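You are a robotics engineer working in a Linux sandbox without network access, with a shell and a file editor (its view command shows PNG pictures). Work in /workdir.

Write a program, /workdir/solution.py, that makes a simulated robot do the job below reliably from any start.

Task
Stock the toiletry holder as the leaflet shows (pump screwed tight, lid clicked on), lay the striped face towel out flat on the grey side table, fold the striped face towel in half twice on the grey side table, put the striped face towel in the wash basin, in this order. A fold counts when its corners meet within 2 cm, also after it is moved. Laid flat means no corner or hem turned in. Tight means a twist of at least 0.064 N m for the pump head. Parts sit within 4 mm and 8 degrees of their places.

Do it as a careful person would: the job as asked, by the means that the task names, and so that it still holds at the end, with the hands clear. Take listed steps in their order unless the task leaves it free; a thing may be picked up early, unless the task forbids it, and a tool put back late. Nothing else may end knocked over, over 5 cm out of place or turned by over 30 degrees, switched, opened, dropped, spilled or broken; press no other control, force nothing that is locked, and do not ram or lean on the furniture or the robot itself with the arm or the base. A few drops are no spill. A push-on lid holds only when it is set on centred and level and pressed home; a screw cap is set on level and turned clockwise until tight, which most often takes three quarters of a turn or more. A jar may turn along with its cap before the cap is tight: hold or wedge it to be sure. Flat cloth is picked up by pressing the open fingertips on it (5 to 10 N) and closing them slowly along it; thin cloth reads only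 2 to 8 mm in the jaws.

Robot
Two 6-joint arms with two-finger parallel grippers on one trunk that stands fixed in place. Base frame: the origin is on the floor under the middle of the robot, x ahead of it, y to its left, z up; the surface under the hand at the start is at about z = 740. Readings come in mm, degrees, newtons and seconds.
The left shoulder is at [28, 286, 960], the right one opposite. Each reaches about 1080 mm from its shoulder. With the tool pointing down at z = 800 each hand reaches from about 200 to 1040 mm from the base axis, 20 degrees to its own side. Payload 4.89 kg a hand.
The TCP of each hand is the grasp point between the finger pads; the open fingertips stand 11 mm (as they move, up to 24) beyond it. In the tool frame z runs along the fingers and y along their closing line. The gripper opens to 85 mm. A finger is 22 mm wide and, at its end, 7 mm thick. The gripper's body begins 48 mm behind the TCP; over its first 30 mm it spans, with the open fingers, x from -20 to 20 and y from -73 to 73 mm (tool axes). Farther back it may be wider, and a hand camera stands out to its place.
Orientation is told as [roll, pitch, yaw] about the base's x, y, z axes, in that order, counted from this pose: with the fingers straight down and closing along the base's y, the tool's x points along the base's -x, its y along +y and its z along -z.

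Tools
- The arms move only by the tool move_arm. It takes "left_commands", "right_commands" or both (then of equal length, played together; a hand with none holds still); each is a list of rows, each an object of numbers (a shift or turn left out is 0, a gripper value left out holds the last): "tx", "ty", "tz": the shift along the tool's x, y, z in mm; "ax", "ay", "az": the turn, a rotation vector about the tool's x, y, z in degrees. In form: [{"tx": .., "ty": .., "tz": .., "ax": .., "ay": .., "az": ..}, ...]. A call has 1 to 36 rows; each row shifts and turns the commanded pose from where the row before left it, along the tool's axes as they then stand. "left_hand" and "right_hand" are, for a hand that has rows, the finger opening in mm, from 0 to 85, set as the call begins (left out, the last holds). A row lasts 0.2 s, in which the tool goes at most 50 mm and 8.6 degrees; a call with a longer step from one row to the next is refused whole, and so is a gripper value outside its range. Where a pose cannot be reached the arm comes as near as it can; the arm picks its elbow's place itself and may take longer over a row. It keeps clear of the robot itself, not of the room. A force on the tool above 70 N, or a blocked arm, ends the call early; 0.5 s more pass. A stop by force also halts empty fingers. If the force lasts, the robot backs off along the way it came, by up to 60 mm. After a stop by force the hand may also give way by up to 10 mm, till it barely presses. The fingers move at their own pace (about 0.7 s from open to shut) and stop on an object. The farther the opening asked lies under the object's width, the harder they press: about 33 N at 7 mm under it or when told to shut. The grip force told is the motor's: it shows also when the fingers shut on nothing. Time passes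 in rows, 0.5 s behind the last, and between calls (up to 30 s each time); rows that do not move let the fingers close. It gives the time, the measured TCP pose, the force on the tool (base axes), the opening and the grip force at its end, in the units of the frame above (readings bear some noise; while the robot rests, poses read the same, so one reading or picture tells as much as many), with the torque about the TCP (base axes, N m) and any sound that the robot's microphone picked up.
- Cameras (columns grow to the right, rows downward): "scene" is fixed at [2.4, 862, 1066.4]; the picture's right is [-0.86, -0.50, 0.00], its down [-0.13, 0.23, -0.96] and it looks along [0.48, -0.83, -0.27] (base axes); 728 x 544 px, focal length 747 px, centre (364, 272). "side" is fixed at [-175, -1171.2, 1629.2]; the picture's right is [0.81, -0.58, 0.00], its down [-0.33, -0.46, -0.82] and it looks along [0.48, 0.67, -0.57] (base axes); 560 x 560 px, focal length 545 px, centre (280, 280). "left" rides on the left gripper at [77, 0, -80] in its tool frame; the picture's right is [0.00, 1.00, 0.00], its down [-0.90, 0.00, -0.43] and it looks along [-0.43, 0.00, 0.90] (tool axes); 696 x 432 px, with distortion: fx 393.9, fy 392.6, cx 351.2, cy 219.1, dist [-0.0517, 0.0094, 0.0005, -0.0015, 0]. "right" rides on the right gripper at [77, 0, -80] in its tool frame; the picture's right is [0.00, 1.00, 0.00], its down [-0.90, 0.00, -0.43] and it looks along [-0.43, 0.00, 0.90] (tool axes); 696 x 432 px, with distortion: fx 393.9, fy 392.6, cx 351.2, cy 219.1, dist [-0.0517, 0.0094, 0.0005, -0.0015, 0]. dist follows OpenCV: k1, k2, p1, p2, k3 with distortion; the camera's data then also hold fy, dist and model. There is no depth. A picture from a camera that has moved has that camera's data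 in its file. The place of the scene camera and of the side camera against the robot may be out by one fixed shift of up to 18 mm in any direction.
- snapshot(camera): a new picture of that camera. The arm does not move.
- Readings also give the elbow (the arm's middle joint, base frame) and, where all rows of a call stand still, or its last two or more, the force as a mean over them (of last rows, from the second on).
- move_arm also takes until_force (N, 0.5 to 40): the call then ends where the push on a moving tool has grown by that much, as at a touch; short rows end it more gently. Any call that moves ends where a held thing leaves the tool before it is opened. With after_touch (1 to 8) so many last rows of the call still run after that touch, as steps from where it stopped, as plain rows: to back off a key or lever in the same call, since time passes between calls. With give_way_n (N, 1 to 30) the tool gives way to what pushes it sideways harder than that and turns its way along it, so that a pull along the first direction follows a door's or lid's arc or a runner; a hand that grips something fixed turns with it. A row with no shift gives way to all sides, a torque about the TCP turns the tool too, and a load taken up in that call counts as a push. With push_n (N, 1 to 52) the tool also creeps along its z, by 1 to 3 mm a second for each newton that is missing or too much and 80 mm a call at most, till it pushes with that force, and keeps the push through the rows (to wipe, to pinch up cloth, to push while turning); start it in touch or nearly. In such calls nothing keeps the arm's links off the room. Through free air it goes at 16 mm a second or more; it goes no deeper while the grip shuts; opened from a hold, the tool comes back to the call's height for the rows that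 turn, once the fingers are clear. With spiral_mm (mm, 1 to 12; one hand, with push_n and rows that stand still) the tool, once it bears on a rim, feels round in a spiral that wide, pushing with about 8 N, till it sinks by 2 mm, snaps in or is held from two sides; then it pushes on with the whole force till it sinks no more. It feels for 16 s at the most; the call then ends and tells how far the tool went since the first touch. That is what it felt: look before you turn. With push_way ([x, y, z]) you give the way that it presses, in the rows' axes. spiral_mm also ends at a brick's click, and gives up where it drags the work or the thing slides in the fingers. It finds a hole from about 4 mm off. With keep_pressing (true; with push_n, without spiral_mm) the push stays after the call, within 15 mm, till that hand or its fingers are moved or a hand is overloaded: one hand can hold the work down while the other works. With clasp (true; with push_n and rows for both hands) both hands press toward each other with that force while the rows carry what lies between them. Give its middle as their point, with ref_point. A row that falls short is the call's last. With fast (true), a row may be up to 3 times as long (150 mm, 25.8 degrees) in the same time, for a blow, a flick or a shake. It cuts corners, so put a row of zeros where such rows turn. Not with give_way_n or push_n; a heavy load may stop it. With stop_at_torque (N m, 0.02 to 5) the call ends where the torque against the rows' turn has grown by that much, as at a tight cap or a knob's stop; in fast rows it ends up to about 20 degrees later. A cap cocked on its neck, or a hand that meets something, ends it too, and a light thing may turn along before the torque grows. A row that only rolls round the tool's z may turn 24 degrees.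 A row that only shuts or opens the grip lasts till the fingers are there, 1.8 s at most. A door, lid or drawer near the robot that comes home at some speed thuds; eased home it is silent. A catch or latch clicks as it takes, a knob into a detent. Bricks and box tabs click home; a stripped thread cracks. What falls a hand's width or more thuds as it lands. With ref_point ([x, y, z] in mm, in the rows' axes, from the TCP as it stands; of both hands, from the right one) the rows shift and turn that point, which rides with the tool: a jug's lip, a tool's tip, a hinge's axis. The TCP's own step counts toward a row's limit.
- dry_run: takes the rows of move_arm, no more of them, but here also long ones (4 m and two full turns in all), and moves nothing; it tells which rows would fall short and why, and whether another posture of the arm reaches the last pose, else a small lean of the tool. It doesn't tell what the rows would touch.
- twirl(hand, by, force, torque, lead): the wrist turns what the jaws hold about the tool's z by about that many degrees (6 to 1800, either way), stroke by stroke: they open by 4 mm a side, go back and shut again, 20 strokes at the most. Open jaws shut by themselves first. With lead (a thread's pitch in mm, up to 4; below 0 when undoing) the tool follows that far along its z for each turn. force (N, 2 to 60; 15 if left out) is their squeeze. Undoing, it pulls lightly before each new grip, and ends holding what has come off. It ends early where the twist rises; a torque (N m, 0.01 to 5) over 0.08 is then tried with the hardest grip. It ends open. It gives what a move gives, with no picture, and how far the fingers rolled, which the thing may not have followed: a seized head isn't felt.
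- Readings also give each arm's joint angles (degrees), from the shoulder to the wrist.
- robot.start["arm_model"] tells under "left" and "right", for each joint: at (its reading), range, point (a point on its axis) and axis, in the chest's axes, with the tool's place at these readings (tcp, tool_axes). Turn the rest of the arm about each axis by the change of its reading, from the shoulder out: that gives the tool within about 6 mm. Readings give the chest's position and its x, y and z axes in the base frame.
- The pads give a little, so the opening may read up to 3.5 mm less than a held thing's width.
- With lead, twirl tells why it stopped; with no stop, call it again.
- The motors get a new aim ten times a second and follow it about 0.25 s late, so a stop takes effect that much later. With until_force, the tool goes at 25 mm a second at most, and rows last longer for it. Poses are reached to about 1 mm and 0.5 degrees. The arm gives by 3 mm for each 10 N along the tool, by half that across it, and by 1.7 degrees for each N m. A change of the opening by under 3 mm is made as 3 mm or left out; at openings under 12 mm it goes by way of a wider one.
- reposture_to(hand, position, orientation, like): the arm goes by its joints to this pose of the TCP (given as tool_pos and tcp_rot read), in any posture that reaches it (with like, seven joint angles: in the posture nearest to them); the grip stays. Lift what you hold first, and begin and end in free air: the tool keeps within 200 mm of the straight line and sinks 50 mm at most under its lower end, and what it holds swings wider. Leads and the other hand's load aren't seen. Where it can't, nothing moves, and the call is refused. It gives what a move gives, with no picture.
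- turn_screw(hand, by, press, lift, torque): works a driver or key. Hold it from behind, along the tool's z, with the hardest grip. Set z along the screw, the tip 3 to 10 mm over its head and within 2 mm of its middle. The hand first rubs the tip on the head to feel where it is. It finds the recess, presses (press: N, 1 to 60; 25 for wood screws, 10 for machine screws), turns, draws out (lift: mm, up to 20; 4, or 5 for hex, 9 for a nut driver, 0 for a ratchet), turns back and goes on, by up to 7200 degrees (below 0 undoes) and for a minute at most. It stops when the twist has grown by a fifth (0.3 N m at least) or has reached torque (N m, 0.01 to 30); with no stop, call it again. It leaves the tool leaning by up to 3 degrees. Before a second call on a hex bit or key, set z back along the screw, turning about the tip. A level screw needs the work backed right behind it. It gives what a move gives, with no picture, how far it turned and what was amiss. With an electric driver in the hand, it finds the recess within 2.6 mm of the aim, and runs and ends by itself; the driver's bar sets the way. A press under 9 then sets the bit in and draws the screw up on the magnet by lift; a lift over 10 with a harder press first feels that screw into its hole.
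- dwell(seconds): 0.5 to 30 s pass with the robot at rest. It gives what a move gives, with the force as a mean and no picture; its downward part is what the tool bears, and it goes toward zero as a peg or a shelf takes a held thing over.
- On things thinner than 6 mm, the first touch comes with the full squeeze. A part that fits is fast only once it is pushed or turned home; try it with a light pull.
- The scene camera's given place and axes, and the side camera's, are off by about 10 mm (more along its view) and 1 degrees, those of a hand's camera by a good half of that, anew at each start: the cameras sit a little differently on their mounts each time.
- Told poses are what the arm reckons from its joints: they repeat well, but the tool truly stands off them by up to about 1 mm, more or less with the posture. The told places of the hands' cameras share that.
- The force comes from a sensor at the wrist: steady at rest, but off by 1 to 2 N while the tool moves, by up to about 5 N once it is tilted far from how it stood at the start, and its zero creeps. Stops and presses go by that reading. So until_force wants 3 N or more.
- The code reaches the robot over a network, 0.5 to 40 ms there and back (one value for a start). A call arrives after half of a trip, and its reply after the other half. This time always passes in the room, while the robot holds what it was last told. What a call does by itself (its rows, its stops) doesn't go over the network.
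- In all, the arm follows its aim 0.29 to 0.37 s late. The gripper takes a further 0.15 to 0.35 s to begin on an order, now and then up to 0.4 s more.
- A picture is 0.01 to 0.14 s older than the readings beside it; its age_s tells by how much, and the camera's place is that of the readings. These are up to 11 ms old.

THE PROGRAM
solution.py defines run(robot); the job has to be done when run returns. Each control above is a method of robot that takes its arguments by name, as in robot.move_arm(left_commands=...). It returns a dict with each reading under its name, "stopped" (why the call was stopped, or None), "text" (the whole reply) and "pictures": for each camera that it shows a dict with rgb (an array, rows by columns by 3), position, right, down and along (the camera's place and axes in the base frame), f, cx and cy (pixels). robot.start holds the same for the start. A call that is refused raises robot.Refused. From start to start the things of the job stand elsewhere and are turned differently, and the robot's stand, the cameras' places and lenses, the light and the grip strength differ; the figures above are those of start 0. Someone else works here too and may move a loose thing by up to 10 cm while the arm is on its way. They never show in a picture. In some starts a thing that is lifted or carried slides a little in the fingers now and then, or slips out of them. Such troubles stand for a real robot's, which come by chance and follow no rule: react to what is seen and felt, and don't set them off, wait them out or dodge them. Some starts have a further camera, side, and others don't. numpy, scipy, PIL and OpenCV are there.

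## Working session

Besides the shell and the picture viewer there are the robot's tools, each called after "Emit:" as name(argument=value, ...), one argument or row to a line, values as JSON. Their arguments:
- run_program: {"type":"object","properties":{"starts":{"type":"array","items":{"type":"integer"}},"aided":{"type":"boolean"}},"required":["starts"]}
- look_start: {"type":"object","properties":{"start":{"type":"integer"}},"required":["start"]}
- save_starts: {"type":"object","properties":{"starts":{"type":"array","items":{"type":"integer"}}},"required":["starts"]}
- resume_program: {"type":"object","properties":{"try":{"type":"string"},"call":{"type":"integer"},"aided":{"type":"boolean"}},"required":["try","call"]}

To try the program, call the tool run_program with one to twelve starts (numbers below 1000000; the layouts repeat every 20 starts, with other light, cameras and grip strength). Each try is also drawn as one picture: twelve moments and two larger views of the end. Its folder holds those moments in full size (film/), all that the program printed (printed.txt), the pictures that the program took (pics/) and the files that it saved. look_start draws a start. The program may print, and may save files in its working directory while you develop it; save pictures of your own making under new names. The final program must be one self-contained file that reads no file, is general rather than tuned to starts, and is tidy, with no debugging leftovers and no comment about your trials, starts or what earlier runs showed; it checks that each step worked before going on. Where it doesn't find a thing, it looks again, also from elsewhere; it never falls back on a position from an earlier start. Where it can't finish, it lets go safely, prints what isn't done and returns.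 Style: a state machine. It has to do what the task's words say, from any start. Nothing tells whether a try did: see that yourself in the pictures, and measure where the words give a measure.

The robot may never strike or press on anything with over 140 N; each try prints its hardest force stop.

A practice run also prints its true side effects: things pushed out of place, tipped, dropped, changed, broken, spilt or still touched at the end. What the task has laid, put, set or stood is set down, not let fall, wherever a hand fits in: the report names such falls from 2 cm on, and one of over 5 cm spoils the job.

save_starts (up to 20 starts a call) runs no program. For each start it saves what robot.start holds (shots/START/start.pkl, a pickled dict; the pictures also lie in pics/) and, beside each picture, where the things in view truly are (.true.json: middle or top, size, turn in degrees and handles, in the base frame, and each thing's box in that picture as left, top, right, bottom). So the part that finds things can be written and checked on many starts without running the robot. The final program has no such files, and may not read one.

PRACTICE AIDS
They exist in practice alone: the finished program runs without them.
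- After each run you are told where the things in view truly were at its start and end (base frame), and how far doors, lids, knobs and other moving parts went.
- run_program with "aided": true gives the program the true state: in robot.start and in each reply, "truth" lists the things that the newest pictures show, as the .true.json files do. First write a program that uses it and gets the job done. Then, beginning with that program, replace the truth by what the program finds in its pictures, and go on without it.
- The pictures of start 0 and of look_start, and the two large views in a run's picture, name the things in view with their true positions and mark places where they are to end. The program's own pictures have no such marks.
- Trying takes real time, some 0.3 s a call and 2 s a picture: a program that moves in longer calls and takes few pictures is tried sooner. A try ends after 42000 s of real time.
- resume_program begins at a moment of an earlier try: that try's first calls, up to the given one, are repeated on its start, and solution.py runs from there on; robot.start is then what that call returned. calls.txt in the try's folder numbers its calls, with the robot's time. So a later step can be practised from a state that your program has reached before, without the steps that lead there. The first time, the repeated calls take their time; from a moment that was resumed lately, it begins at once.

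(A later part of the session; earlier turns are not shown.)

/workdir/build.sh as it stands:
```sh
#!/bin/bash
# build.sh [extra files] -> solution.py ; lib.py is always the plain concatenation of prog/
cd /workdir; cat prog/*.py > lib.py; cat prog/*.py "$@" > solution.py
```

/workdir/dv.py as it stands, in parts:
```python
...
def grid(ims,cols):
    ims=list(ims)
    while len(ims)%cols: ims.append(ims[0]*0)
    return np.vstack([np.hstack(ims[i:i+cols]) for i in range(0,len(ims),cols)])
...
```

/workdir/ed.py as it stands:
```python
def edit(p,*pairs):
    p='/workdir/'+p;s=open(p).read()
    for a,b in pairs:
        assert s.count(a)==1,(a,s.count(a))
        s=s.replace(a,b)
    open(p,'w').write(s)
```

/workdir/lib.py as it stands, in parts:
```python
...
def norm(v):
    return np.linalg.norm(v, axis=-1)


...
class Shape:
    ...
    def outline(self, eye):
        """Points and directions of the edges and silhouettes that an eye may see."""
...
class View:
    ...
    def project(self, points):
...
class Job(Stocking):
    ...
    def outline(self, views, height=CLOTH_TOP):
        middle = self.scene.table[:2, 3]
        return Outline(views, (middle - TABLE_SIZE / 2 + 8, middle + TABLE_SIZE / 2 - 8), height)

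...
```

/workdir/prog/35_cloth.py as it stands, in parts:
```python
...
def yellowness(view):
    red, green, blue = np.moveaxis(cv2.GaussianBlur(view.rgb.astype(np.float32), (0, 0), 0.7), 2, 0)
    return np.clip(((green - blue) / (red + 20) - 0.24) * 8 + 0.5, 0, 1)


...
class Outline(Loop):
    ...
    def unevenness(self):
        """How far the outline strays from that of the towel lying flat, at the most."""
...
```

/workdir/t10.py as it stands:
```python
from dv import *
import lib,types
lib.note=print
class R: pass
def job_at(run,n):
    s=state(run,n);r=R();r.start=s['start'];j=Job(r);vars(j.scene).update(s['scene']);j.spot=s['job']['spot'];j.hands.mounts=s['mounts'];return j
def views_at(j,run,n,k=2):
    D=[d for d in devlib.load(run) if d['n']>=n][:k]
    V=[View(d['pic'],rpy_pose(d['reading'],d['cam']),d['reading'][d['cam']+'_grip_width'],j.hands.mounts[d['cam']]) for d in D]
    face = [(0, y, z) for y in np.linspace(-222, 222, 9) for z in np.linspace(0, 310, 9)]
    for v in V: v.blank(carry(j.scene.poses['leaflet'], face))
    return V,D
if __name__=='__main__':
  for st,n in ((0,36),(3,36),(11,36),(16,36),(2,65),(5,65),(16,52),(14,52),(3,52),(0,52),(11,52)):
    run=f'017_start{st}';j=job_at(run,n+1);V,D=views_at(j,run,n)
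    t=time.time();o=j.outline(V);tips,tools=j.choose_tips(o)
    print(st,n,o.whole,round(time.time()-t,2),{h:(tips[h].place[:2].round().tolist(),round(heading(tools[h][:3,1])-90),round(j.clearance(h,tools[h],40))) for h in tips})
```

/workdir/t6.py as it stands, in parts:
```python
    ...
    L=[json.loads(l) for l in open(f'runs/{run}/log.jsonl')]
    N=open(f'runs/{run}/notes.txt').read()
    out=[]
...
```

View /workdir/runs/018_start2/film.png

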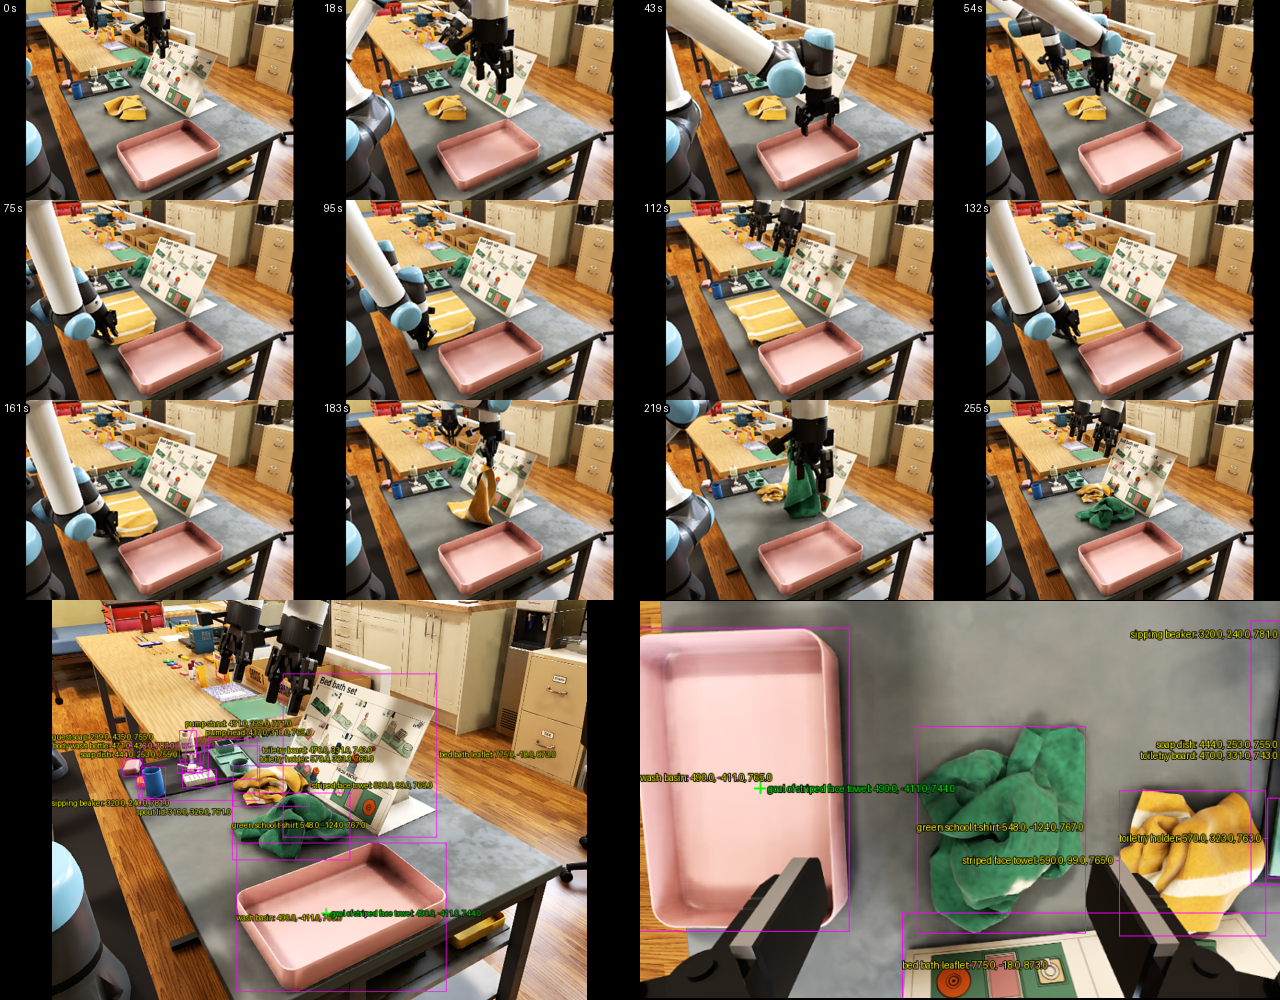

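```bash
cd /workdir
cat > tl.py <<'E'
import json,sys,numpy as np
run=sys.argv[1];a,b=int(sys.argv[2]),int(sys.argv[3])
for l in open(f'runs/{run}/log.jsonl'):
    d=json.loads(l);r=d['reply']
    if a<=d['n']<=b and d['name']!='snapshot':
        t=[t for t in r.get('truth',[]) if t['name']=='striped face towel']
        f=lambda p:f'({p[0]:.0f},{p[1]:.0f},{p[2]-740:.0f})'
        n=max(len(v) for k,v in d['args'].items() if 'commands' in k)
        print(d['n'],n,''.join(k[0] for k in d['args'] if 'commands' not in k),*(f(r[h+'_tool_pos'])+f"{r[h+'_grip_width']:.1f}/{np.linalg.norm(r[h+'_ft_force']):.0f}" for h in('left','right')),'|',*(map(f,t[0]['own_corners']) if t else ''),(r['stopped'] or '')[11:58])
E
python tl.py 018_start0 38 52; echo; python tl.py 018_start5 56 95
```

```text
38 6 flr (438,27,157)39.6/0 (531,-217,157)39.6/1 | (585,-27,3) (505,-152,2) (535,-220,3) (437,30,6) 
41 2  (438,25,71)39.6/1 (532,-217,71)39.6/1 | (585,-27,3) (505,-152,2) (535,-220,3) (437,30,6) 
42 9 u (439,26,30)39.6/1 (532,-217,30)40.0/3 | (585,-27,3) (505,-152,2) (533,-226,3) (437,30,6) 
43 3 p (439,25,26)40.0/7 (532,-216,28)40.0/4 | (585,-27,3) (505,-152,2) (533,-226,3) (437,30,6) 
44 1 plr (440,25,26)2.9/7 (532,-216,29)2.3/7 | (579,-13,3) (509,-159,2) (527,-217,3) (439,22,11) 
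45 15  (670,-40,306)2.3/1 (670,-273,308)0.0/0 | (722,71,51) (583,-273,3) (626,-305,6) (669,-41,291) row 15 (right hand): the held thing left the to
46 1 r (670,-40,306)2.3/1 (670,-273,308)60.8/1 | (682,102,58) (582,-272,3) (571,-292,3) (669,-41,291) 
47 6 fr (670,-40,306)2.3/0 (420,-520,359)85.1/1 | (698,96,55) (582,-272,3) (571,-292,3) (669,-41,291) 
48 32  (659,-98,429)2.3/0 (419,-520,360)85.1/1 | (678,-163,167) (593,-134,3) (566,-104,16) (658,-99,414) 
49 1 l (659,-98,429)24.5/0 (420,-519,360)85.1/1 | (720,-53,3) (593,-134,3) (568,-102,8) (698,-131,52) 
50 5  (658,-97,435)24.5/1 (419,-519,360)85.1/1 | (720,-53,3) (593,-134,3) (568,-102,8) (698,-131,52) 
51 6 flr (537,-28,328)85.1/0 (537,-287,328)85.1/1 | (720,-53,3) (593,-134,3) (568,-102,8) (698,-131,52) 

58 10 flr (675,179,157)40.0/1 (589,-215,154)40.0/0 | (679,181,3) (594,-225,4) (330,-171,3) (402,198,9) 
61 2  (673,177,72)40.0/1 (588,-216,69)40.0/1 | (679,181,3) (594,-225,4) (330,-171,3) (402,198,9) 
62 9 u (674,177,30)40.0/1 (589,-217,26)40.0/2 | (679,181,3) (595,-225,3) (330,-171,3) (402,198,9) 
63 3 p (674,177,25)40.5/7 (589,-217,25)40.5/7 | (679,181,3) (594,-225,3) (330,-171,3) (402,198,9) 
64 1 plr (674,175,26)2.5/8 (590,-216,26)3.2/7 | (671,173,6) (598,-228,2) (337,-180,3) (414,211,10) 
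65 12  (674,176,106)2.5/1 (589,-216,107)0.0/1 | (671,174,86) (622,-210,3) (349,-173,3) (437,231,10) row 3 (right hand): the held thing left the too
66 1 r (673,176,106)2.5/1 (588,-216,107)60.5/1 | (671,174,86) (622,-210,3) (349,-173,3) (437,231,10) 
67 5  (673,176,106)2.5/1 (589,-217,310)60.5/0 | (671,174,86) (622,-210,3) (349,-173,3) (437,231,10) 
68 6 fr (673,176,106)2.5/1 (420,-519,360)85.2/0 | (671,174,86) (622,-210,3) (349,-173,3) (437,231,10) 
69 36  (679,-59,431)2.5/1 (420,-519,361)85.2/1 | (678,-60,412) (730,-185,27) (514,-20,3) (719,2,159) 
70 1 l (679,-60,431)24.5/1 (420,-519,361)85.2/1 | (757,-96,29) (741,-180,3) (514,-22,3) (797,-44,21) 
71 5  (678,-59,437)24.5/1 (420,-519,361)85.2/1 | (757,-96,29) (741,-180,3) (514,-22,3) (797,-44,21) 
72 6 flr (589,132,328)85.2/2 (588,-126,327)85.2/1 | (757,-96,29) (741,-180,3) (514,-22,3) (797,-44,21) 
75 6 flr (652,72,371)85.2/1 (652,-188,372)85.2/1 | (757,-96,29) (741,-180,3) (514,-22,3) (797,-44,21) 
78 6 flr (712,71,417)85.2/1 (712,-189,417)85.2/1 | (757,-96,29) (741,-180,3) (514,-22,3) (797,-44,21) 
81 10 frl (518,-20,157)40.0/0 (419,-520,359)39.5/1 | (757,-96,29) (741,-180,3) (514,-22,3) (797,-44,21) 
83 2  (519,-21,72)40.0/1 (419,-519,360)39.5/0 | (757,-96,29) (741,-180,3) (514,-22,3) (797,-44,21) 
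84 9 u (520,-21,30)40.0/1 (420,-519,359)39.5/1 | (757,-96,29) (741,-180,3) (514,-22,3) (797,-44,21) 
85 3 p (521,-20,26)40.5/8 (420,-519,360)39.5/1 | (757,-96,29) (741,-180,3) (514,-22,3) (797,-44,21) 
86 1 pl (521,-21,26)2.5/6 (420,-519,359)39.5/1 | (752,-98,29) (730,-182,3) (525,-21,5) (797,-45,20) 
87 1 r (521,-21,26)2.5/6 (420,-519,360)60.8/1 | (752,-98,29) (730,-182,3) (525,-21,5) (797,-45,20) 
88 6 fr (521,-21,26)2.5/6 (420,-520,360)85.2/1 | (752,-98,29) (730,-182,3) (525,-21,5) (797,-45,20) 
89 36  (651,-120,431)2.5/1 (421,-520,360)85.2/0 | (683,-173,5) (701,-63,167) (651,-120,411) (669,-86,3) 
90 1 l (651,-120,430)24.5/1 (421,-520,360)85.2/1 | (681,-174,5) (724,-148,33) (717,-193,70) (668,-63,4) 
91 5  (649,-118,436)24.5/1 (421,-520,360)85.2/1 | (681,-174,5) (724,-147,33) (717,-193,69) (668,-63,4) 
92 6 flr (590,133,327)85.2/1 (589,-128,329)85.2/1 | (681,-174,5) (724,-147,33) (717,-193,69) (668,-63,4) 
95 6 frl (547,-115,158)39.5/0 (422,-521,360)40.5/1 | (681,-174,5) (724,-147,33) (717,-193,69) (668,-63,4) 
```

```bash
cd /workdir; for s in 1 3 4 7 8 11 14 17; do echo "--- $s"; python - $s <<'E'
import sys,re
out=''
for l in open(f'runs/018_start{sys.argv[1]}/notes.txt'):
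    l=l.strip()
    if l.startswith('towel'): out+=f"\n u{l.split()[-1]} "
    elif l.startswith('chosen'): out+=re.sub(r"[{}':]|\.0",'',l[7:]).replace('left','L').replace('right','R')+' '
    elif l.startswith('pinched'): out+='p'+'/'.join(re.findall(r'\((\d+\.\d), \[',l))+' '
    elif l.startswith('taut'): out+='taut '+l.split()[1]+' '+'/'.join(l.split()[-2:])+' '
    elif l.startswith('=='): out+=f'[{l.split()[1]} {l.split()[3]}] '
    elif l.startswith('!!'): out+=l
print(out)
E
done
```

```text
--- 1
[map_table 0] [map_towel 18] [spread 34] 
 u144.8 L (372, -6, 38), R (508, -244, -61) p2.4/2.8 [lay 44] taut 370 2.4/2.8 [spread 49] 
 u27.8 L (305, 60, -227) p3.6 [trail 63] [spread 69] 
 u174.5 L (462, -25, -1), R (462, -333, -81) p2.8/5.6 [lay 79] taut 433 2.4/4.8 [spread 84] 
 u145.0 L (292, 86, -241), R (543, -237, -95) p2.8/2.4 [lay 99] taut 400 2.4/2.4 [spread 104] 
 u69.7 L (426, 76, 70), R (579, -308, -125) p6.0/3.2 [lay 120] taut 400 4.0/2.8 [spread 125] 
 u70.2 L (303, 69, -40), R (552, -291, -28) p4.4/4.0 [lay 138] taut 464 4.0/4.0 [spread 143] 
 u191.7 L (325, 124, 13), R (442, -229, -105) p4.8/4.8 [lay 156] taut 369 2.4/4.4 [spread 161] 
 u128.6 
--- 3
[map_table 0] [map_towel 18] [spread 34] 
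 u130.7 L (506, 85, 19), R (618, -164, -44) p2.7/3.5 [lay 44] taut 381 2.4/3.5 [spread 49] 
 u42.0 L (674, 43, -229), R (589, -363, -56) p2.4/3.5 [lay 64] taut 397 2.4/2.7 [spread 69] 
 u13.1 L (394, 64, 49), R (387, -348, -47) p2.4/2.7 [lay 81] taut 400 2.4/2.4 [spread 86] 
 u70.1 L (390, 66, 50), R (391, -350, -49) p2.4/2.7 [lay 101] taut 399 2.4/2.4 [spread 106] 
 u68.5 L (389, 67, 49), R (387, -349, -48) p2.4/2.7 [lay 121] taut 398 2.4/2.4 [spread 126] 
 u9.0 [fold_long 131] 
 u8.7 p5.7/4.1 [fold_short 152] 
 u80.0 p8.1 [stow 172] 
 u128.4 p8.1 [finish 189] 
--- 4
[map_table 0] [map_towel 18] [spread 34] 
 u151.8 L (508, 38, 31), R (643, -200, -57) p3.1/3.1 [lay 44] taut 377 2.9/3.1 [spread 49] 
 u42.1 L (443, 90, 47), R (401, -314, -98) p2.9/12.5 [lay 61] taut 404 2.9/12.0 [spread 66] 
 u13.7 L (441, 106, 48), R (413, -306, -45) p2.9/2.9 [lay 78] taut 397 2.9/2.3 [spread 83] 
 u11.0 L (436, 96, 51), R (442, -317, -48) p3.1/2.9 [lay 95] taut 399 2.9/2.3 [spread 100] 
 u9.8 [fold_long 105] 
 u9.8 p4.7/4.7 [fold_short 125] 
 u80.7 p5.7 [stow 145] 
 u135.9 p12.5 [finish 162] 
--- 7
[map_table 0] [map_towel 18] [spread 34] 
 u151.9 L (441, 38, 27), R (575, -200, -61) p2.8/3.5 [lay 44] taut 380 2.4/3.5 [spread 49] 
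 u15.5 L (395, 119, -225), R (351, -282, -40) p3.5/2.4 [lay 64] taut 393 2.8/2.4 [spread 69] 
 u9.7 L (394, 118, -227), R (390, -288, -50) p3.1/3.1 [lay 81] taut 365 0.0/2.8 [trail 82] [spread 88] 
 u175.2 L (581, -60, 29) p6.3 [trail 103] [spread 108] 
 u173.7 L (513, -184, 86) p2.8 [trail 117] [spread 122] 
 u157.8 L (695, -65, 57), R (588, -311, -101) p3.5/6.6 [lay 132] taut 493 3.5/6.3 [spread 138] 
 u169.2 L (374, 128, -261), R (391, -338, -45) p4.9/4.9 [lay 153] taut 504 4.5/4.5 [spread 158] 
 u168.9 
--- 8
[map_table 0] [map_towel 18] [spread 34] 
 u148.3 L (450, 60, -238), R (579, -185, -62) p3.6/4.1 [lay 44] taut 367 0.0/4.1 [trail 46] [spread 51] 
 u167.1 L (628, 127, 32), R (668, -132, 3) p4.8/2.4 [lay 61] taut 300 4.1/2.4 [trail 63] [spread 68] 
 u144.1 L (758, 391, 30) p2.4 [trail 83] [spread 89] 
 u125.7 L (591, 116, 63) p2.4 [trail 104] [spread 110] 
 u150.9 L (498, -107, 25) p4.1 [trail 125] [spread 130] 
 u131.4 L (754, 86, -16), R (551, -209, -35) p2.8/2.8 [lay 146] taut 468 2.8/2.8 [spread 151] 
 u96.4 L (436, -341, -270) p4.1 [trail 168] [spread 174] 
 u140.9 
--- 11
[map_table 0] [map_towel 18] [spread 34] 
 u147.3 L (372, 95, 37), R (507, -143, -61) p2.3/2.9 [lay 44] taut 371 2.3/2.9 [spread 49] 
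 u18.5 L (297, 104, -223) p4.0 [trail 63] [spread 69] 
 u158.4 L (462, 2, -2), R (449, -284, -31) p2.9/7.2 [lay 79] taut 423 2.3/5.2 [spread 84] 
 u148.4 L (251, 83, -232), R (538, -212, -96) p3.2/2.9 [lay 96] taut 399 2.9/2.3 [spread 101] 
 u54.2 L (471, 121, -20), R (569, -284, -128) p2.3/3.2 [lay 113] taut 389 2.3/3.2 [spread 118] 
 u30.2 L (530, 117, -221), R (528, -309, -48) p4.8/7.2 [lay 130] taut 398 4.4/6.8 [spread 135] 
 u68.5 L (508, 109, -232), R (437, -307, -62) p4.4/7.2 [lay 150] taut 396 3.6/7.2 [spread 155] 
 u64.0 
--- 14
[map_table 0] [map_towel 18] [spread 34] 
 u155.6 L (500, 138, 33), R (633, -103, -60) p2.4/2.8 [lay 44] taut 376 2.4/2.8 [spread 49] 
 u43.1 L (726, 139, -229), R (637, -267, -60) p2.4/0.0 !! a corner was missed[spread 68] 
 u34.6 L (455, 153, 44), R (371, -207, 6) p2.8/3.2 [lay 81] taut 386 2.4/2.4 [spread 86] 
 u11.9 L (447, 147, 48), R (435, -250, -64) p2.4/2.8 [lay 98] taut 390 2.4/2.8 [spread 103] 
 u11.1 L (440, 153, 52), R (436, -247, -49) p2.4/2.8 [lay 115] taut 390 2.4/2.8 [spread 120] 
 u11.9 L (437, 153, 55), R (434, -246, -51) p2.4/2.8 [lay 132] taut 391 2.4/2.8 [spread 137] 
 u10.8 [fold_long 142] 
 u10.5 p4.4/4.0 [fold_short 162] 
 u78.5 p10.4 [stow 182] 
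 u135.9 p8.0 [finish 199] 
--- 17
[map_table 0] [map_towel 18] [spread 34] 
 u154.6 L (521, 82, 37), R (652, -161, -69) p2.9/3.2 [lay 44] taut 369 2.3/3.2 [spread 49] 
 u26.8 L (394, 163, 45), R (371, -218, -49) p2.9/3.2 [lay 61] taut 418 2.9/2.9 [spread 66] 
 u18.6 L (668, 159, -230), R (632, -257, -49) p2.3/4.0 [lay 78] taut 399 2.3/0.0 [trail 79] [spread 85] 
 u155.4 L (567, 33, -257), R (726, -208, 20) p7.2/3.2 [lay 102] taut 283 4.3/3.2 [trail 104] [spread 109] 
 u160.9 L (808, 441, 32) p2.3 [trail 124] [spread 130] 
 u129.5 L (566, 120, 53), R (614, -129, -59) p2.3/3.2 [lay 146] taut 507 2.3/3.2 [spread 152] 
 u170.2 R (408, -289, -62) p3.2 [trail 169] [spread 175] 
 u136.0 
```

```bash
cd /workdir; python - <<'E'
import json
for l in open('runs/018_start5/log.jsonl'):
    d=json.loads(l)
    if d['n']==69: print(d['reply']['text'][:600])
E
cat > t8.py <<'E'
from t10 import *
import sys,re
def picture(o,t,H=170,W=250,sc=1,k=0,mid=None):
    mid=o.middle if mid is None else mid
    g=np.stack(np.meshgrid(-np.arange(-H,H,1./sc),-np.arange(-W,W,1./sc),[0.],indexing='ij'),-1)[:,:,0]+[mid[0],mid[1],743]
    ims=[cv2.remap(v.rgb[:,:,::-1],v.project(g).astype(np.float32),None,cv2.INTER_CUBIC) for v in o.views[:2]]
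    im=ims[0]
    if k==2 and len(ims)>1: im[:,int(W*sc):]=ims[1][:,int(W*sc):]
    if k==1: im=ims[-1]
    U=lambda q:(int(round(sc*(W-(q[1]-mid[1])))),int(round(sc*(H-(q[0]-mid[0])))))
    for p in o.points[::3]: cv2.circle(im,U(p),0,(255,0,0),-1)
    if t:
        for i,c in enumerate(t['own_corners']): cv2.circle(im,U(c),3,(0,255,0),1);cv2.putText(im,f'{c[2]-740:.0f}',U(c),0,.4,(0,255,0))
    return im,U
def states(run,names):
    return [(m[1],int(m[2])) for m in (re.match(r'== (\w+) \w+ (\d+)',l) for l in open(f'runs/{run}/notes.txt')) if m and m[1] in names]
def shown(run,n,**k):
    j=job_at(run,n);V,D=views_at(j,run,n+1);o=j.outline(V)
    t=next((d['truth']['striped face towel'] for d in D if 'striped face towel' in d['truth']),None)
    im,U=picture(o,t,**k)
    cv2.putText(im,f'{run[4:]} {n} u{o.unevenness():.1f} {t and t["lies_open"]}',(5,15),0,.5,(255,255,255))
    return im
if __name__=='__main__':
    lib.note=lambda *a:None
    ims=[]
    for a in sys.argv[2:]:
        st,lo,hi=map(int,a.split(':'));run=f'{sys.argv[1]}_start{st}'
        for name,n in states(run,('spread',))[lo:hi]: ims.append(shown(run,n,k=2))
    cv2.imwrite('v/a.png',grid(ims,4))
E
python - <<'E'
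from ed import edit
edit('prog/35_cloth.py',("return np.clip(((green - blue) / (red + 20) - 0.24) * 8 + 0.5, 0, 1)","return np.clip(((green - blue) / (red + 20) - 0.24) * 8 + 0.5, 0, 1) * (red > green)"))
E
./build.sh dev_tail.py x.py; export OMP_NUM_THREADS=1 OPENBLAS_NUM_THREADS=1; python t8.py 018 3:1:6 4:1:5 14:3:7 7:1:3 2:1:4 17:1:3
```

```text
time: 107.5
left_tool_pos: [679.3, -59.4, 1171.4]
left_tcp_rot: [2.1, 1.3, 79.2]
left_ft_force: [-0.3, -0.4, -0.4]
left_moment: [0.05, -0.04, 0.07]
left_grip_width: 2.5
left_grip_force: 35.0
left_joint angles: [27.3, 55.1, 0.0, 2.0, 55.4, 88.2, 106.5]
left_elbow: [366.0, 254.0, 1202.9]
left hand out of reach, approached as far as the arm can: row 13 (row 13: joint 3 at its end (1 is at the shoulder); short by 18.0 mm and 3.0 degrees)
right_tool_pos: [419.9, -518.9, 1100.7]
right_tcp_rot: [0.0, 0.1, -0.2]
right_ft_force: [0.5, -0.3, 0.1]
right_moment: [0.06, 0.09, -0.01]
right_grip_width: 85.2
```

View /workdir/v/a.png

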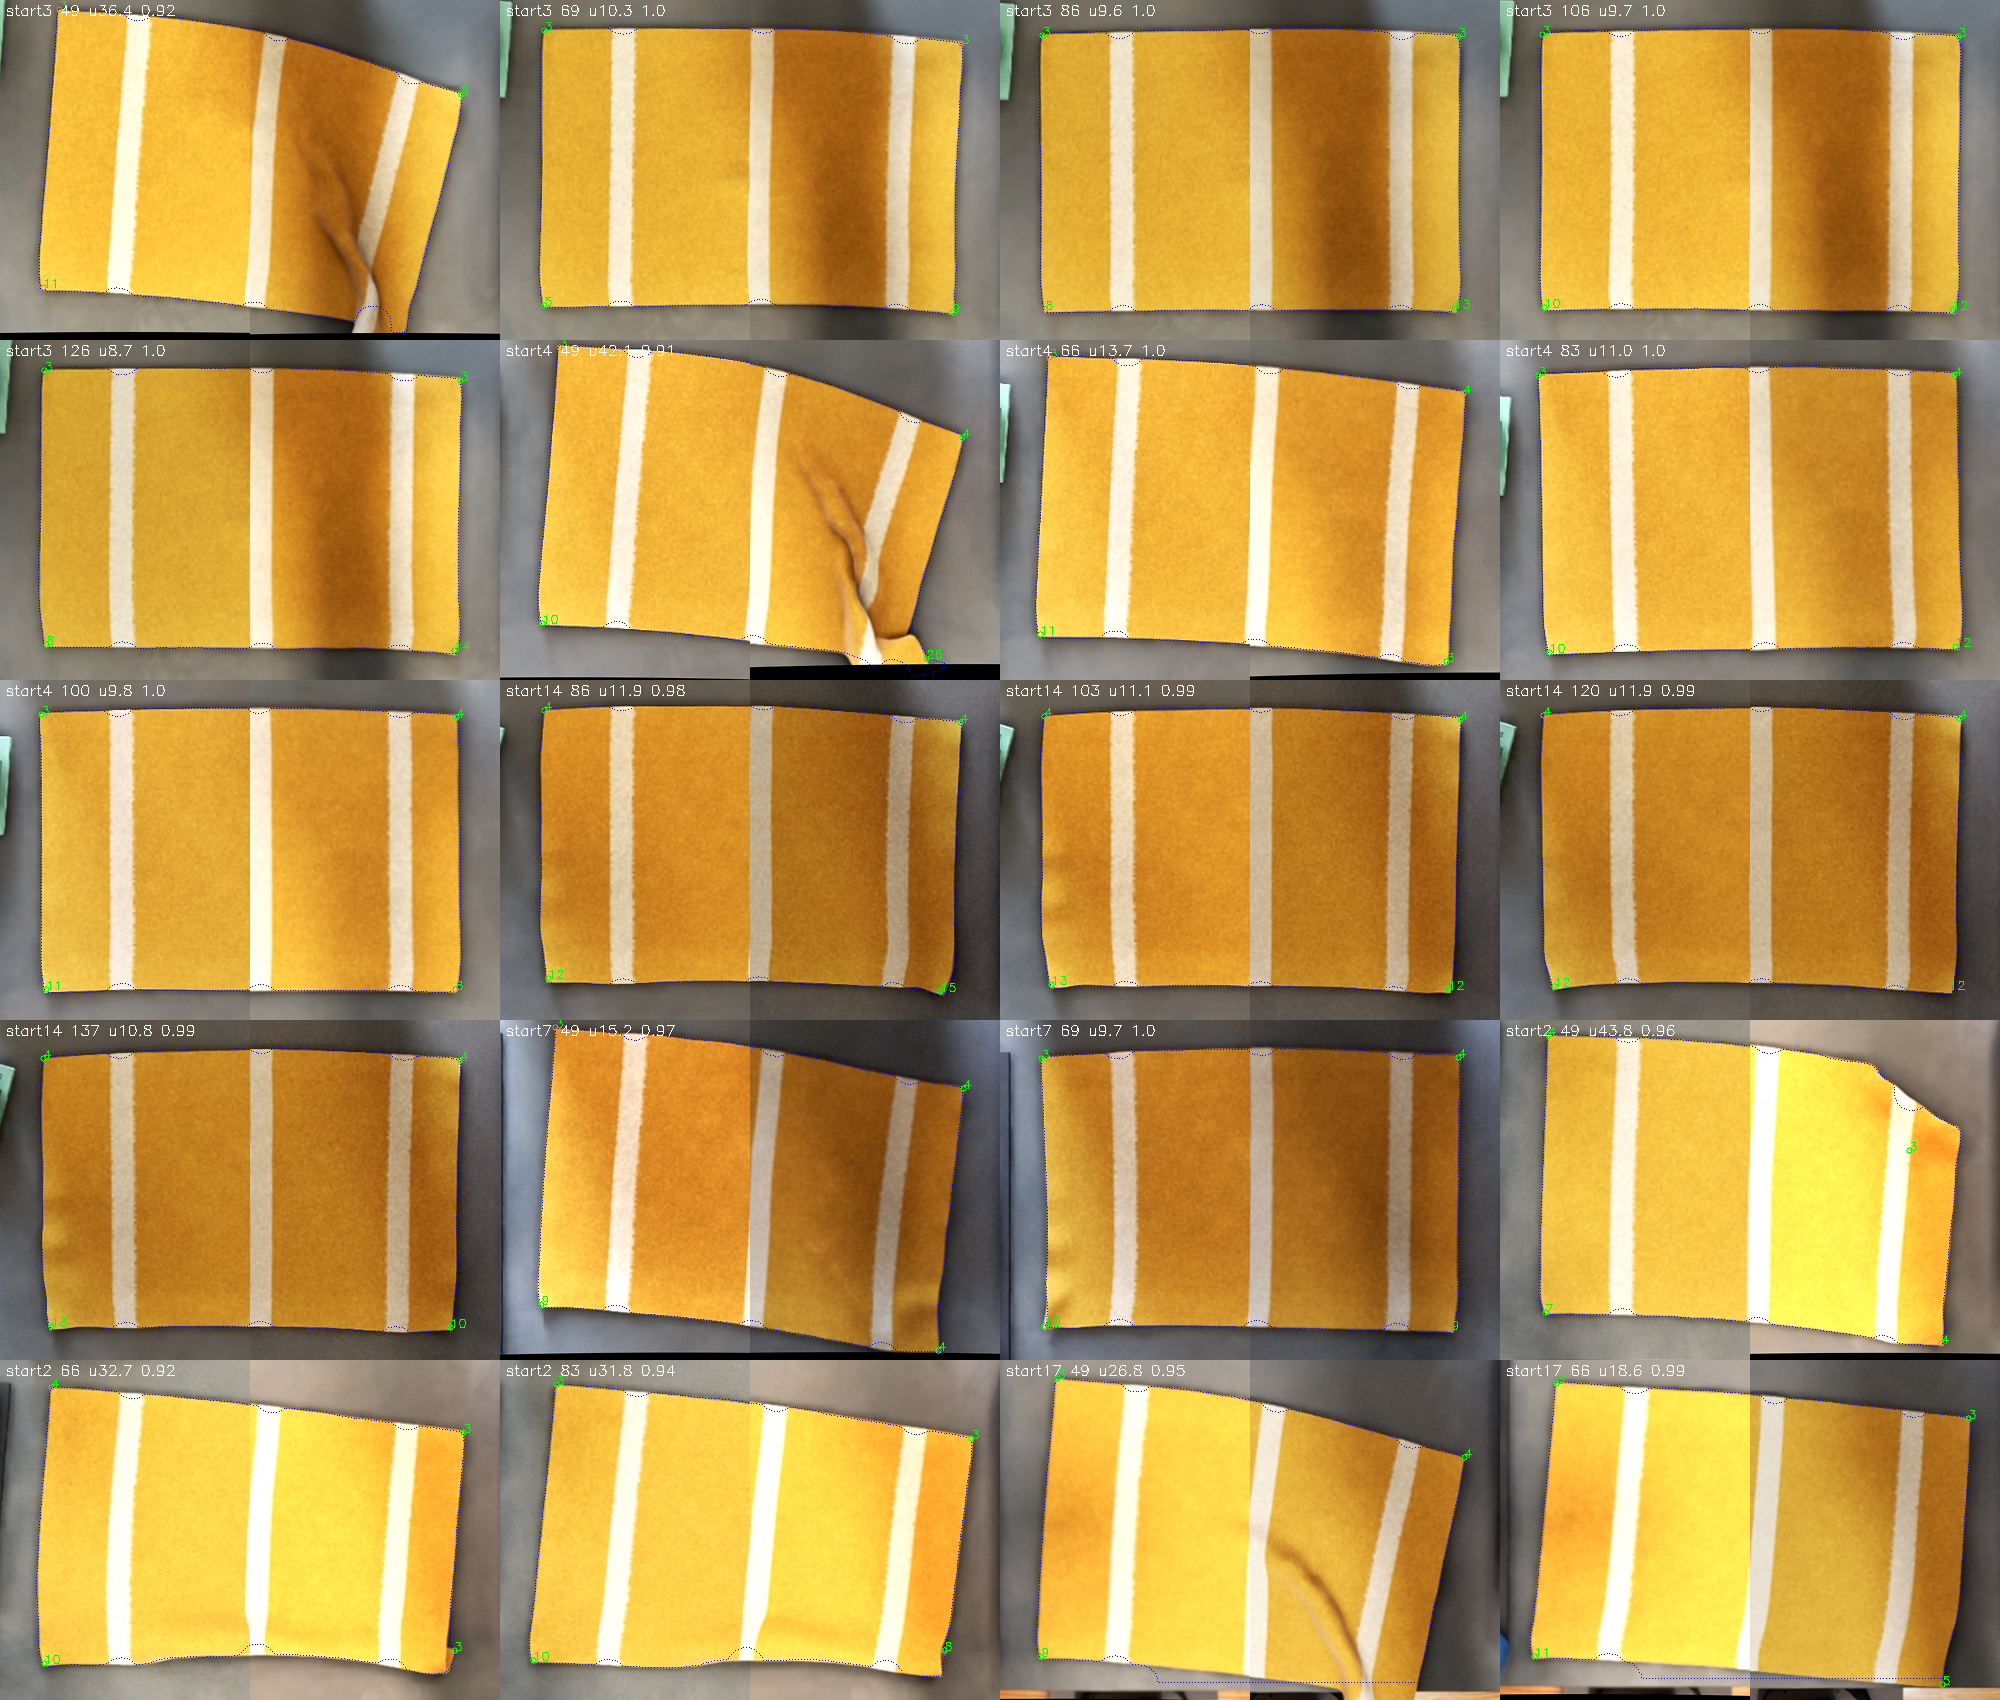

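```bash
cd /workdir; for a in "3 138 190" "4 112 163" "14 149 200"; do set -- $a; echo "--- $1"; python tl.py 018_start$1 $2 $3 | grep -v ' f' | cut -c1-150 | awk '{k=$0; sub(/.*\|/,"",k); if(k!=p)print; p=k}'; grep -E 'mate|clear' runs/018_start$1/notes.txt | tr '\n' ' '; echo; done
```

```text
--- 3
138 2  (652,46,68)44.3/1 (643,-339,68)44.0/1 | (392,60,8) (386,-348,14) (657,-354,3) (666,62,3) 
140 1 u (652,46,26)44.3/2 (643,-339,26)44.0/3 | (392,60,8) (386,-348,14) (655,-354,3) (667,61,3) 
142 1 plr (652,45,27)5.7/7 (644,-340,27)4.1/7 | (412,63,8) (400,-348,14) (644,-354,3) (654,60,3) 
143 2  (635,46,57)5.7/1 (628,-340,58)4.1/1 | (412,63,8) (400,-348,14) (629,-353,33) (637,60,33) 
144 3  (594,45,106)5.7/0 (586,-340,107)4.1/1 | (412,63,8) (400,-348,14) (588,-353,82) (598,59,83) 
145 3  (535,46,123)5.7/1 (529,-338,122)4.1/1 | (412,63,8) (400,-348,14) (533,-352,98) (541,61,99) 
146 3  (471,46,78)5.7/1 (464,-338,78)4.1/1 | (412,63,8) (400,-348,14) (471,-352,55) (479,61,55) 
149 3  (445,50,52)5.7/1 (433,-341,53)4.1/2 | (412,63,8) (400,-348,14) (441,-354,30) (454,64,30) 
150 2  (430,50,42)5.7/2 (418,-341,41)4.1/2 | (408,60,8) (396,-347,14) (427,-355,18) (439,64,20) 
151 1 lr (430,50,41)23.5/1 (418,-341,40)24.0/1 | (408,60,8) (396,-347,14) (436,-346,20) (445,47,26) 
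152 5  (431,50,111)23.5/2 (418,-341,111)24.0/1 | (407,61,4) (394,-348,9) (391,-352,17) (403,62,14) 
162 3 p (466,44,26)50.5/5 (419,-520,360)50.5/1 | (408,60,4) (394,-348,9) (391,-352,17) (403,62,14) 
163 1 pl (466,45,30)8.1/8 (419,-520,360)50.5/1 | (420,71,10) (394,-327,9) (391,-331,17) (417,76,17) 
164 2  (464,18,77)8.1/1 (419,-520,360)50.5/1 | (415,43,59) (394,-327,9) (391,-331,17) (412,47,66) 
165 4  (463,-48,151)7.6/1 (419,-520,360)50.5/0 | (410,-27,132) (394,-327,9) (391,-331,17) (409,-20,138) 
166 4  (460,-140,172)7.6/0 (419,-520,360)50.5/1 | (407,-118,155) (394,-327,9) (391,-331,17) (406,-112,163) 
167 5  (456,-244,106)7.6/1 (419,-520,360)50.5/0 | (404,-220,91) (394,-327,9) (391,-331,17) (402,-215,100) 
169 5  (456,-292,68)7.6/0 (419,-520,360)50.5/1 | (405,-267,57) (394,-327,9) (391,-331,17) (403,-263,66) 
170 3  (455,-317,51)7.6/0 (419,-520,360)50.5/1 | (405,-292,43) (393,-332,6) (390,-335,13) (402,-290,52) 
171 1 l (455,-317,51)30.5/0 (419,-520,360)50.5/1 | (399,-331,41) (393,-331,6) (390,-335,12) (398,-348,46) 
172 5  (455,-317,121)30.5/0 (419,-520,360)50.5/1 | (397,-340,22) (393,-332,3) (390,-335,9) (395,-358,5) 
183 3 p (450,380,338)50.0/0 (471,-148,32)50.8/5 | (397,-340,22) (393,-331,3) (390,-335,9) (395,-357,5) 
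184 1 pr (450,380,338)50.0/1 (473,-149,36)8.1/10 | (398,-321,22) (395,-316,3) (392,-319,9) (398,-342,5) 
185 30  (450,380,338)50.0/0 (393,-508,247)7.3/1 | (378,-453,44) (397,-474,17) (387,-453,26) (388,-493,10) 
187 18  (450,380,338)50.0/1 (623,-512,46)7.3/3 | (441,-443,20) (441,-463,8) (443,-440,14) (421,-481,7) 
188 1 r (450,380,338)50.0/1 (623,-512,45)36.5/1 | (436,-443,20) (436,-463,8) (438,-440,14) (416,-481,7) 
  clear [25, 25]   mate left [389.5   61.56] [20.78  3.94]   mate right [ 382.82 -353.18] [15.06 -3.17]   clear [25]   mate left [ 388.32 -355.35] [ 2.53 19.79] 
--- 4
112 2  (701,88,69)39.5/1 (701,-298,68)40.0/0 | (717,103,3) (714,-312,4) (442,-311,8) (442,98,11) 
113 9 u (702,89,26)40.0/4 (700,-299,26)40.0/2 | (717,103,3) (713,-312,3) (442,-311,8) (442,98,11) 
115 1 plr (702,88,28)4.7/7 (699,-298,27)4.7/7 | (702,102,3) (700,-312,3) (457,-312,8) (458,100,11) 
116 2  (685,88,52)4.7/1 (683,-298,52)4.4/0 | (686,103,27) (684,-312,28) (456,-312,8) (457,100,11) 
117 2  (646,86,94)4.7/1 (644,-298,93)4.4/0 | (646,101,69) (645,-312,70) (456,-312,8) (457,100,11) 
118 2  (589,87,106)4.7/1 (588,-298,107)4.4/0 | (590,102,81) (589,-312,83) (456,-312,8) (457,100,11) 
119 3  (526,85,69)4.7/0 (526,-298,69)4.4/0 | (526,100,45) (527,-312,45) (456,-312,8) (457,100,11) 
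122 3  (497,90,47)4.7/1 (496,-302,48)4.4/1 | (497,105,23) (496,-315,24) (456,-312,8) (456,99,11) 
123 2  (482,89,39)4.7/1 (481,-302,39)4.4/1 | (482,103,14) (481,-315,15) (448,-310,7) (445,96,11) 
124 1 lr (481,89,39)23.7/1 (481,-302,39)23.7/1 | (489,96,18) (489,-306,17) (448,-310,8) (445,96,11) 
125 5  (481,89,109)23.7/1 (481,-302,109)23.7/1 | (445,101,13) (448,-314,19) (448,-311,6) (444,97,7) 
136 1 pl (509,95,30)5.7/8 (419,-519,361)35.9/0 | (453,110,17) (451,-304,19) (450,-301,6) (454,106,9) 
137 2  (509,69,76)4.7/0 (419,-519,360)35.9/0 | (453,83,68) (451,-304,19) (450,-301,6) (444,78,48) 
138 4  (509,-1,150)4.7/0 (419,-519,361)35.9/0 | (450,-7,143) (451,-304,19) (450,-301,6) (443,0,121) 
139 4  (508,-97,172)4.7/1 (419,-520,360)35.9/1 | (449,-103,165) (451,-304,19) (450,-301,6) (444,-106,139) 
140 5  (507,-205,104)4.7/1 (419,-520,360)35.9/0 | (447,-209,95) (451,-304,19) (450,-301,6) (442,-205,70) 
142 5  (516,-266,66)4.7/1 (419,-520,360)35.9/0 | (457,-274,58) (451,-305,18) (450,-301,5) (450,-268,35) 
143 3  (517,-293,49)4.7/1 (419,-520,360)35.9/1 | (460,-305,43) (450,-315,17) (451,-312,5) (451,-293,23) 
144 1 l (517,-293,49)23.7/1 (419,-520,360)35.9/0 | (459,-318,30) (449,-315,15) (451,-312,5) (451,-293,21) 
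145 5  (517,-293,119)23.7/0 (419,-520,360)35.9/0 | (458,-322,15) (449,-315,12) (451,-312,5) (451,-293,21) 
157 1 pr (451,380,340)50.4/1 (523,-110,31)12.5/11 | (462,-308,15) (452,-301,13) (454,-298,5) (454,-279,21) 
158 30  (451,380,340)50.4/1 (524,-484,242)8.3/0 | (509,-427,21) (510,-413,25) (526,-411,23) (503,-407,58) 
160 17  (451,380,340)50.4/1 (754,-481,47)8.8/4 | (561,-426,17) (569,-410,14) (584,-410,9) (594,-402,18) 
161 1 r (451,380,340)50.4/1 (754,-481,46)35.6/1 | (557,-426,17) (565,-410,14) (581,-409,9) (590,-402,18) 
162 5  (451,380,340)50.4/1 (755,-481,116)35.6/1 | (558,-426,17) (565,-410,14) (581,-409,9) (590,-402,18) 
  clear [25, 25]   mate left [437.87 100.52] [15.38  4.48]   mate right [ 438.82 -314.59] [13.68 -3.05]   clear [25]   mate left [ 442.78 -319.  ] [10.06  5.62] 
--- 14
149 2  (699,142,69)44.4/1 (696,-238,69)44.4/1 | (711,161,4) (709,-256,4) (442,-246,10) (443,153,13) 
152 1 plr (699,141,27)4.4/7 (697,-239,26)4.0/8 | (699,160,4) (696,-252,4) (458,-251,10) (460,160,13) 
153 2  (683,141,51)4.4/1 (681,-239,54)4.0/0 | (685,160,29) (682,-252,31) (458,-251,10) (460,160,13) 
154 3  (641,141,95)4.0/1 (639,-238,94)4.0/1 | (645,160,72) (642,-251,72) (458,-251,10) (460,160,13) 
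155 2  (584,142,108)4.0/0 (582,-237,108)4.0/0 | (590,161,85) (587,-250,86) (458,-251,10) (460,160,13) 
156 3  (518,141,71)4.0/1 (517,-235,72)4.0/1 | (526,160,49) (524,-249,51) (458,-251,10) (460,159,13) 
159 3  (490,150,51)4.0/3 (489,-239,50)4.0/3 | (499,169,28) (497,-253,29) (458,-251,10) (460,159,13) 
160 2  (473,153,41)4.0/5 (472,-240,41)4.0/4 | (483,171,19) (480,-253,20) (458,-251,10) (447,157,13) 
161 1 lr (473,153,40)24.0/1 (472,-240,41)24.0/0 | (490,163,22) (487,-235,27) (458,-250,10) (447,157,13) 
162 5  (474,154,110)24.0/1 (472,-240,111)24.0/1 | (444,169,11) (443,-246,17) (457,-251,3) (446,159,5) 
171 9 u (509,159,29)50.4/2 (419,-520,360)50.4/1 | (444,169,12) (443,-246,17) (457,-251,3) (446,159,6) 
172 3 p (509,158,25)50.8/9 (418,-520,360)50.4/0 | (444,169,12) (443,-246,17) (457,-251,3) (446,158,6) 
173 1 pl (510,158,28)10.4/10 (419,-520,360)50.4/0 | (460,178,34) (445,-229,17) (459,-234,3) (458,174,17) 
174 2  (509,132,72)10.0/1 (419,-520,360)50.4/1 | (452,142,76) (445,-229,17) (459,-234,3) (453,144,56) 
175 4  (508,66,138)10.0/1 (419,-520,360)50.4/0 | (450,65,143) (445,-229,17) (459,-234,3) (452,71,121) 
176 4  (506,-27,160)10.0/1 (419,-520,360)50.4/0 | (446,-30,160) (445,-229,17) (459,-234,3) (450,-30,140) 
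177 4  (505,-130,103)10.0/1 (419,-520,360)50.4/0 | (445,-136,101) (445,-229,17) (459,-234,3) (449,-134,83) 
179 5  (508,-184,69)10.0/1 (419,-520,360)50.4/0 | (448,-190,67) (444,-229,17) (459,-234,3) (451,-187,50) 
180 2  (508,-210,55)10.0/1 (419,-520,360)50.4/0 | (448,-219,53) (444,-231,15) (459,-236,3) (451,-214,36) 
181 1 l (508,-210,55)30.0/1 (419,-520,360)50.4/0 | (449,-238,38) (443,-231,14) (459,-236,3) (452,-220,28) 
182 5  (508,-210,125)30.0/0 (419,-520,360)50.4/0 | (449,-246,14) (442,-231,8) (459,-236,3) (450,-222,20) 
194 1 pr (450,381,340)60.4/1 (520,-43,34)8.0/9 | (452,-234,15) (445,-219,8) (461,-223,3) (453,-209,20) 
195 30  (450,380,340)60.4/1 (449,-414,245)7.6/1 | (437,-373,22) (442,-350,25) (452,-353,23) (434,-350,61) 
197 17  (450,381,340)60.4/1 (678,-415,46)7.6/2 | (482,-372,18) (487,-348,15) (498,-350,8) (512,-347,20) 
198 1 r (450,381,340)60.4/1 (678,-415,45)36.4/1 | (473,-371,18) (479,-347,15) (490,-349,8) (503,-346,20) 
  clear [25, 25]   mate left [438.54 156.04] [17.97 11.22]   mate right [ 438.25 -249.14] [17.13 -6.09]   clear [25]   mate left [ 438.7  -250.12] [ 4.98 13.91] 
```

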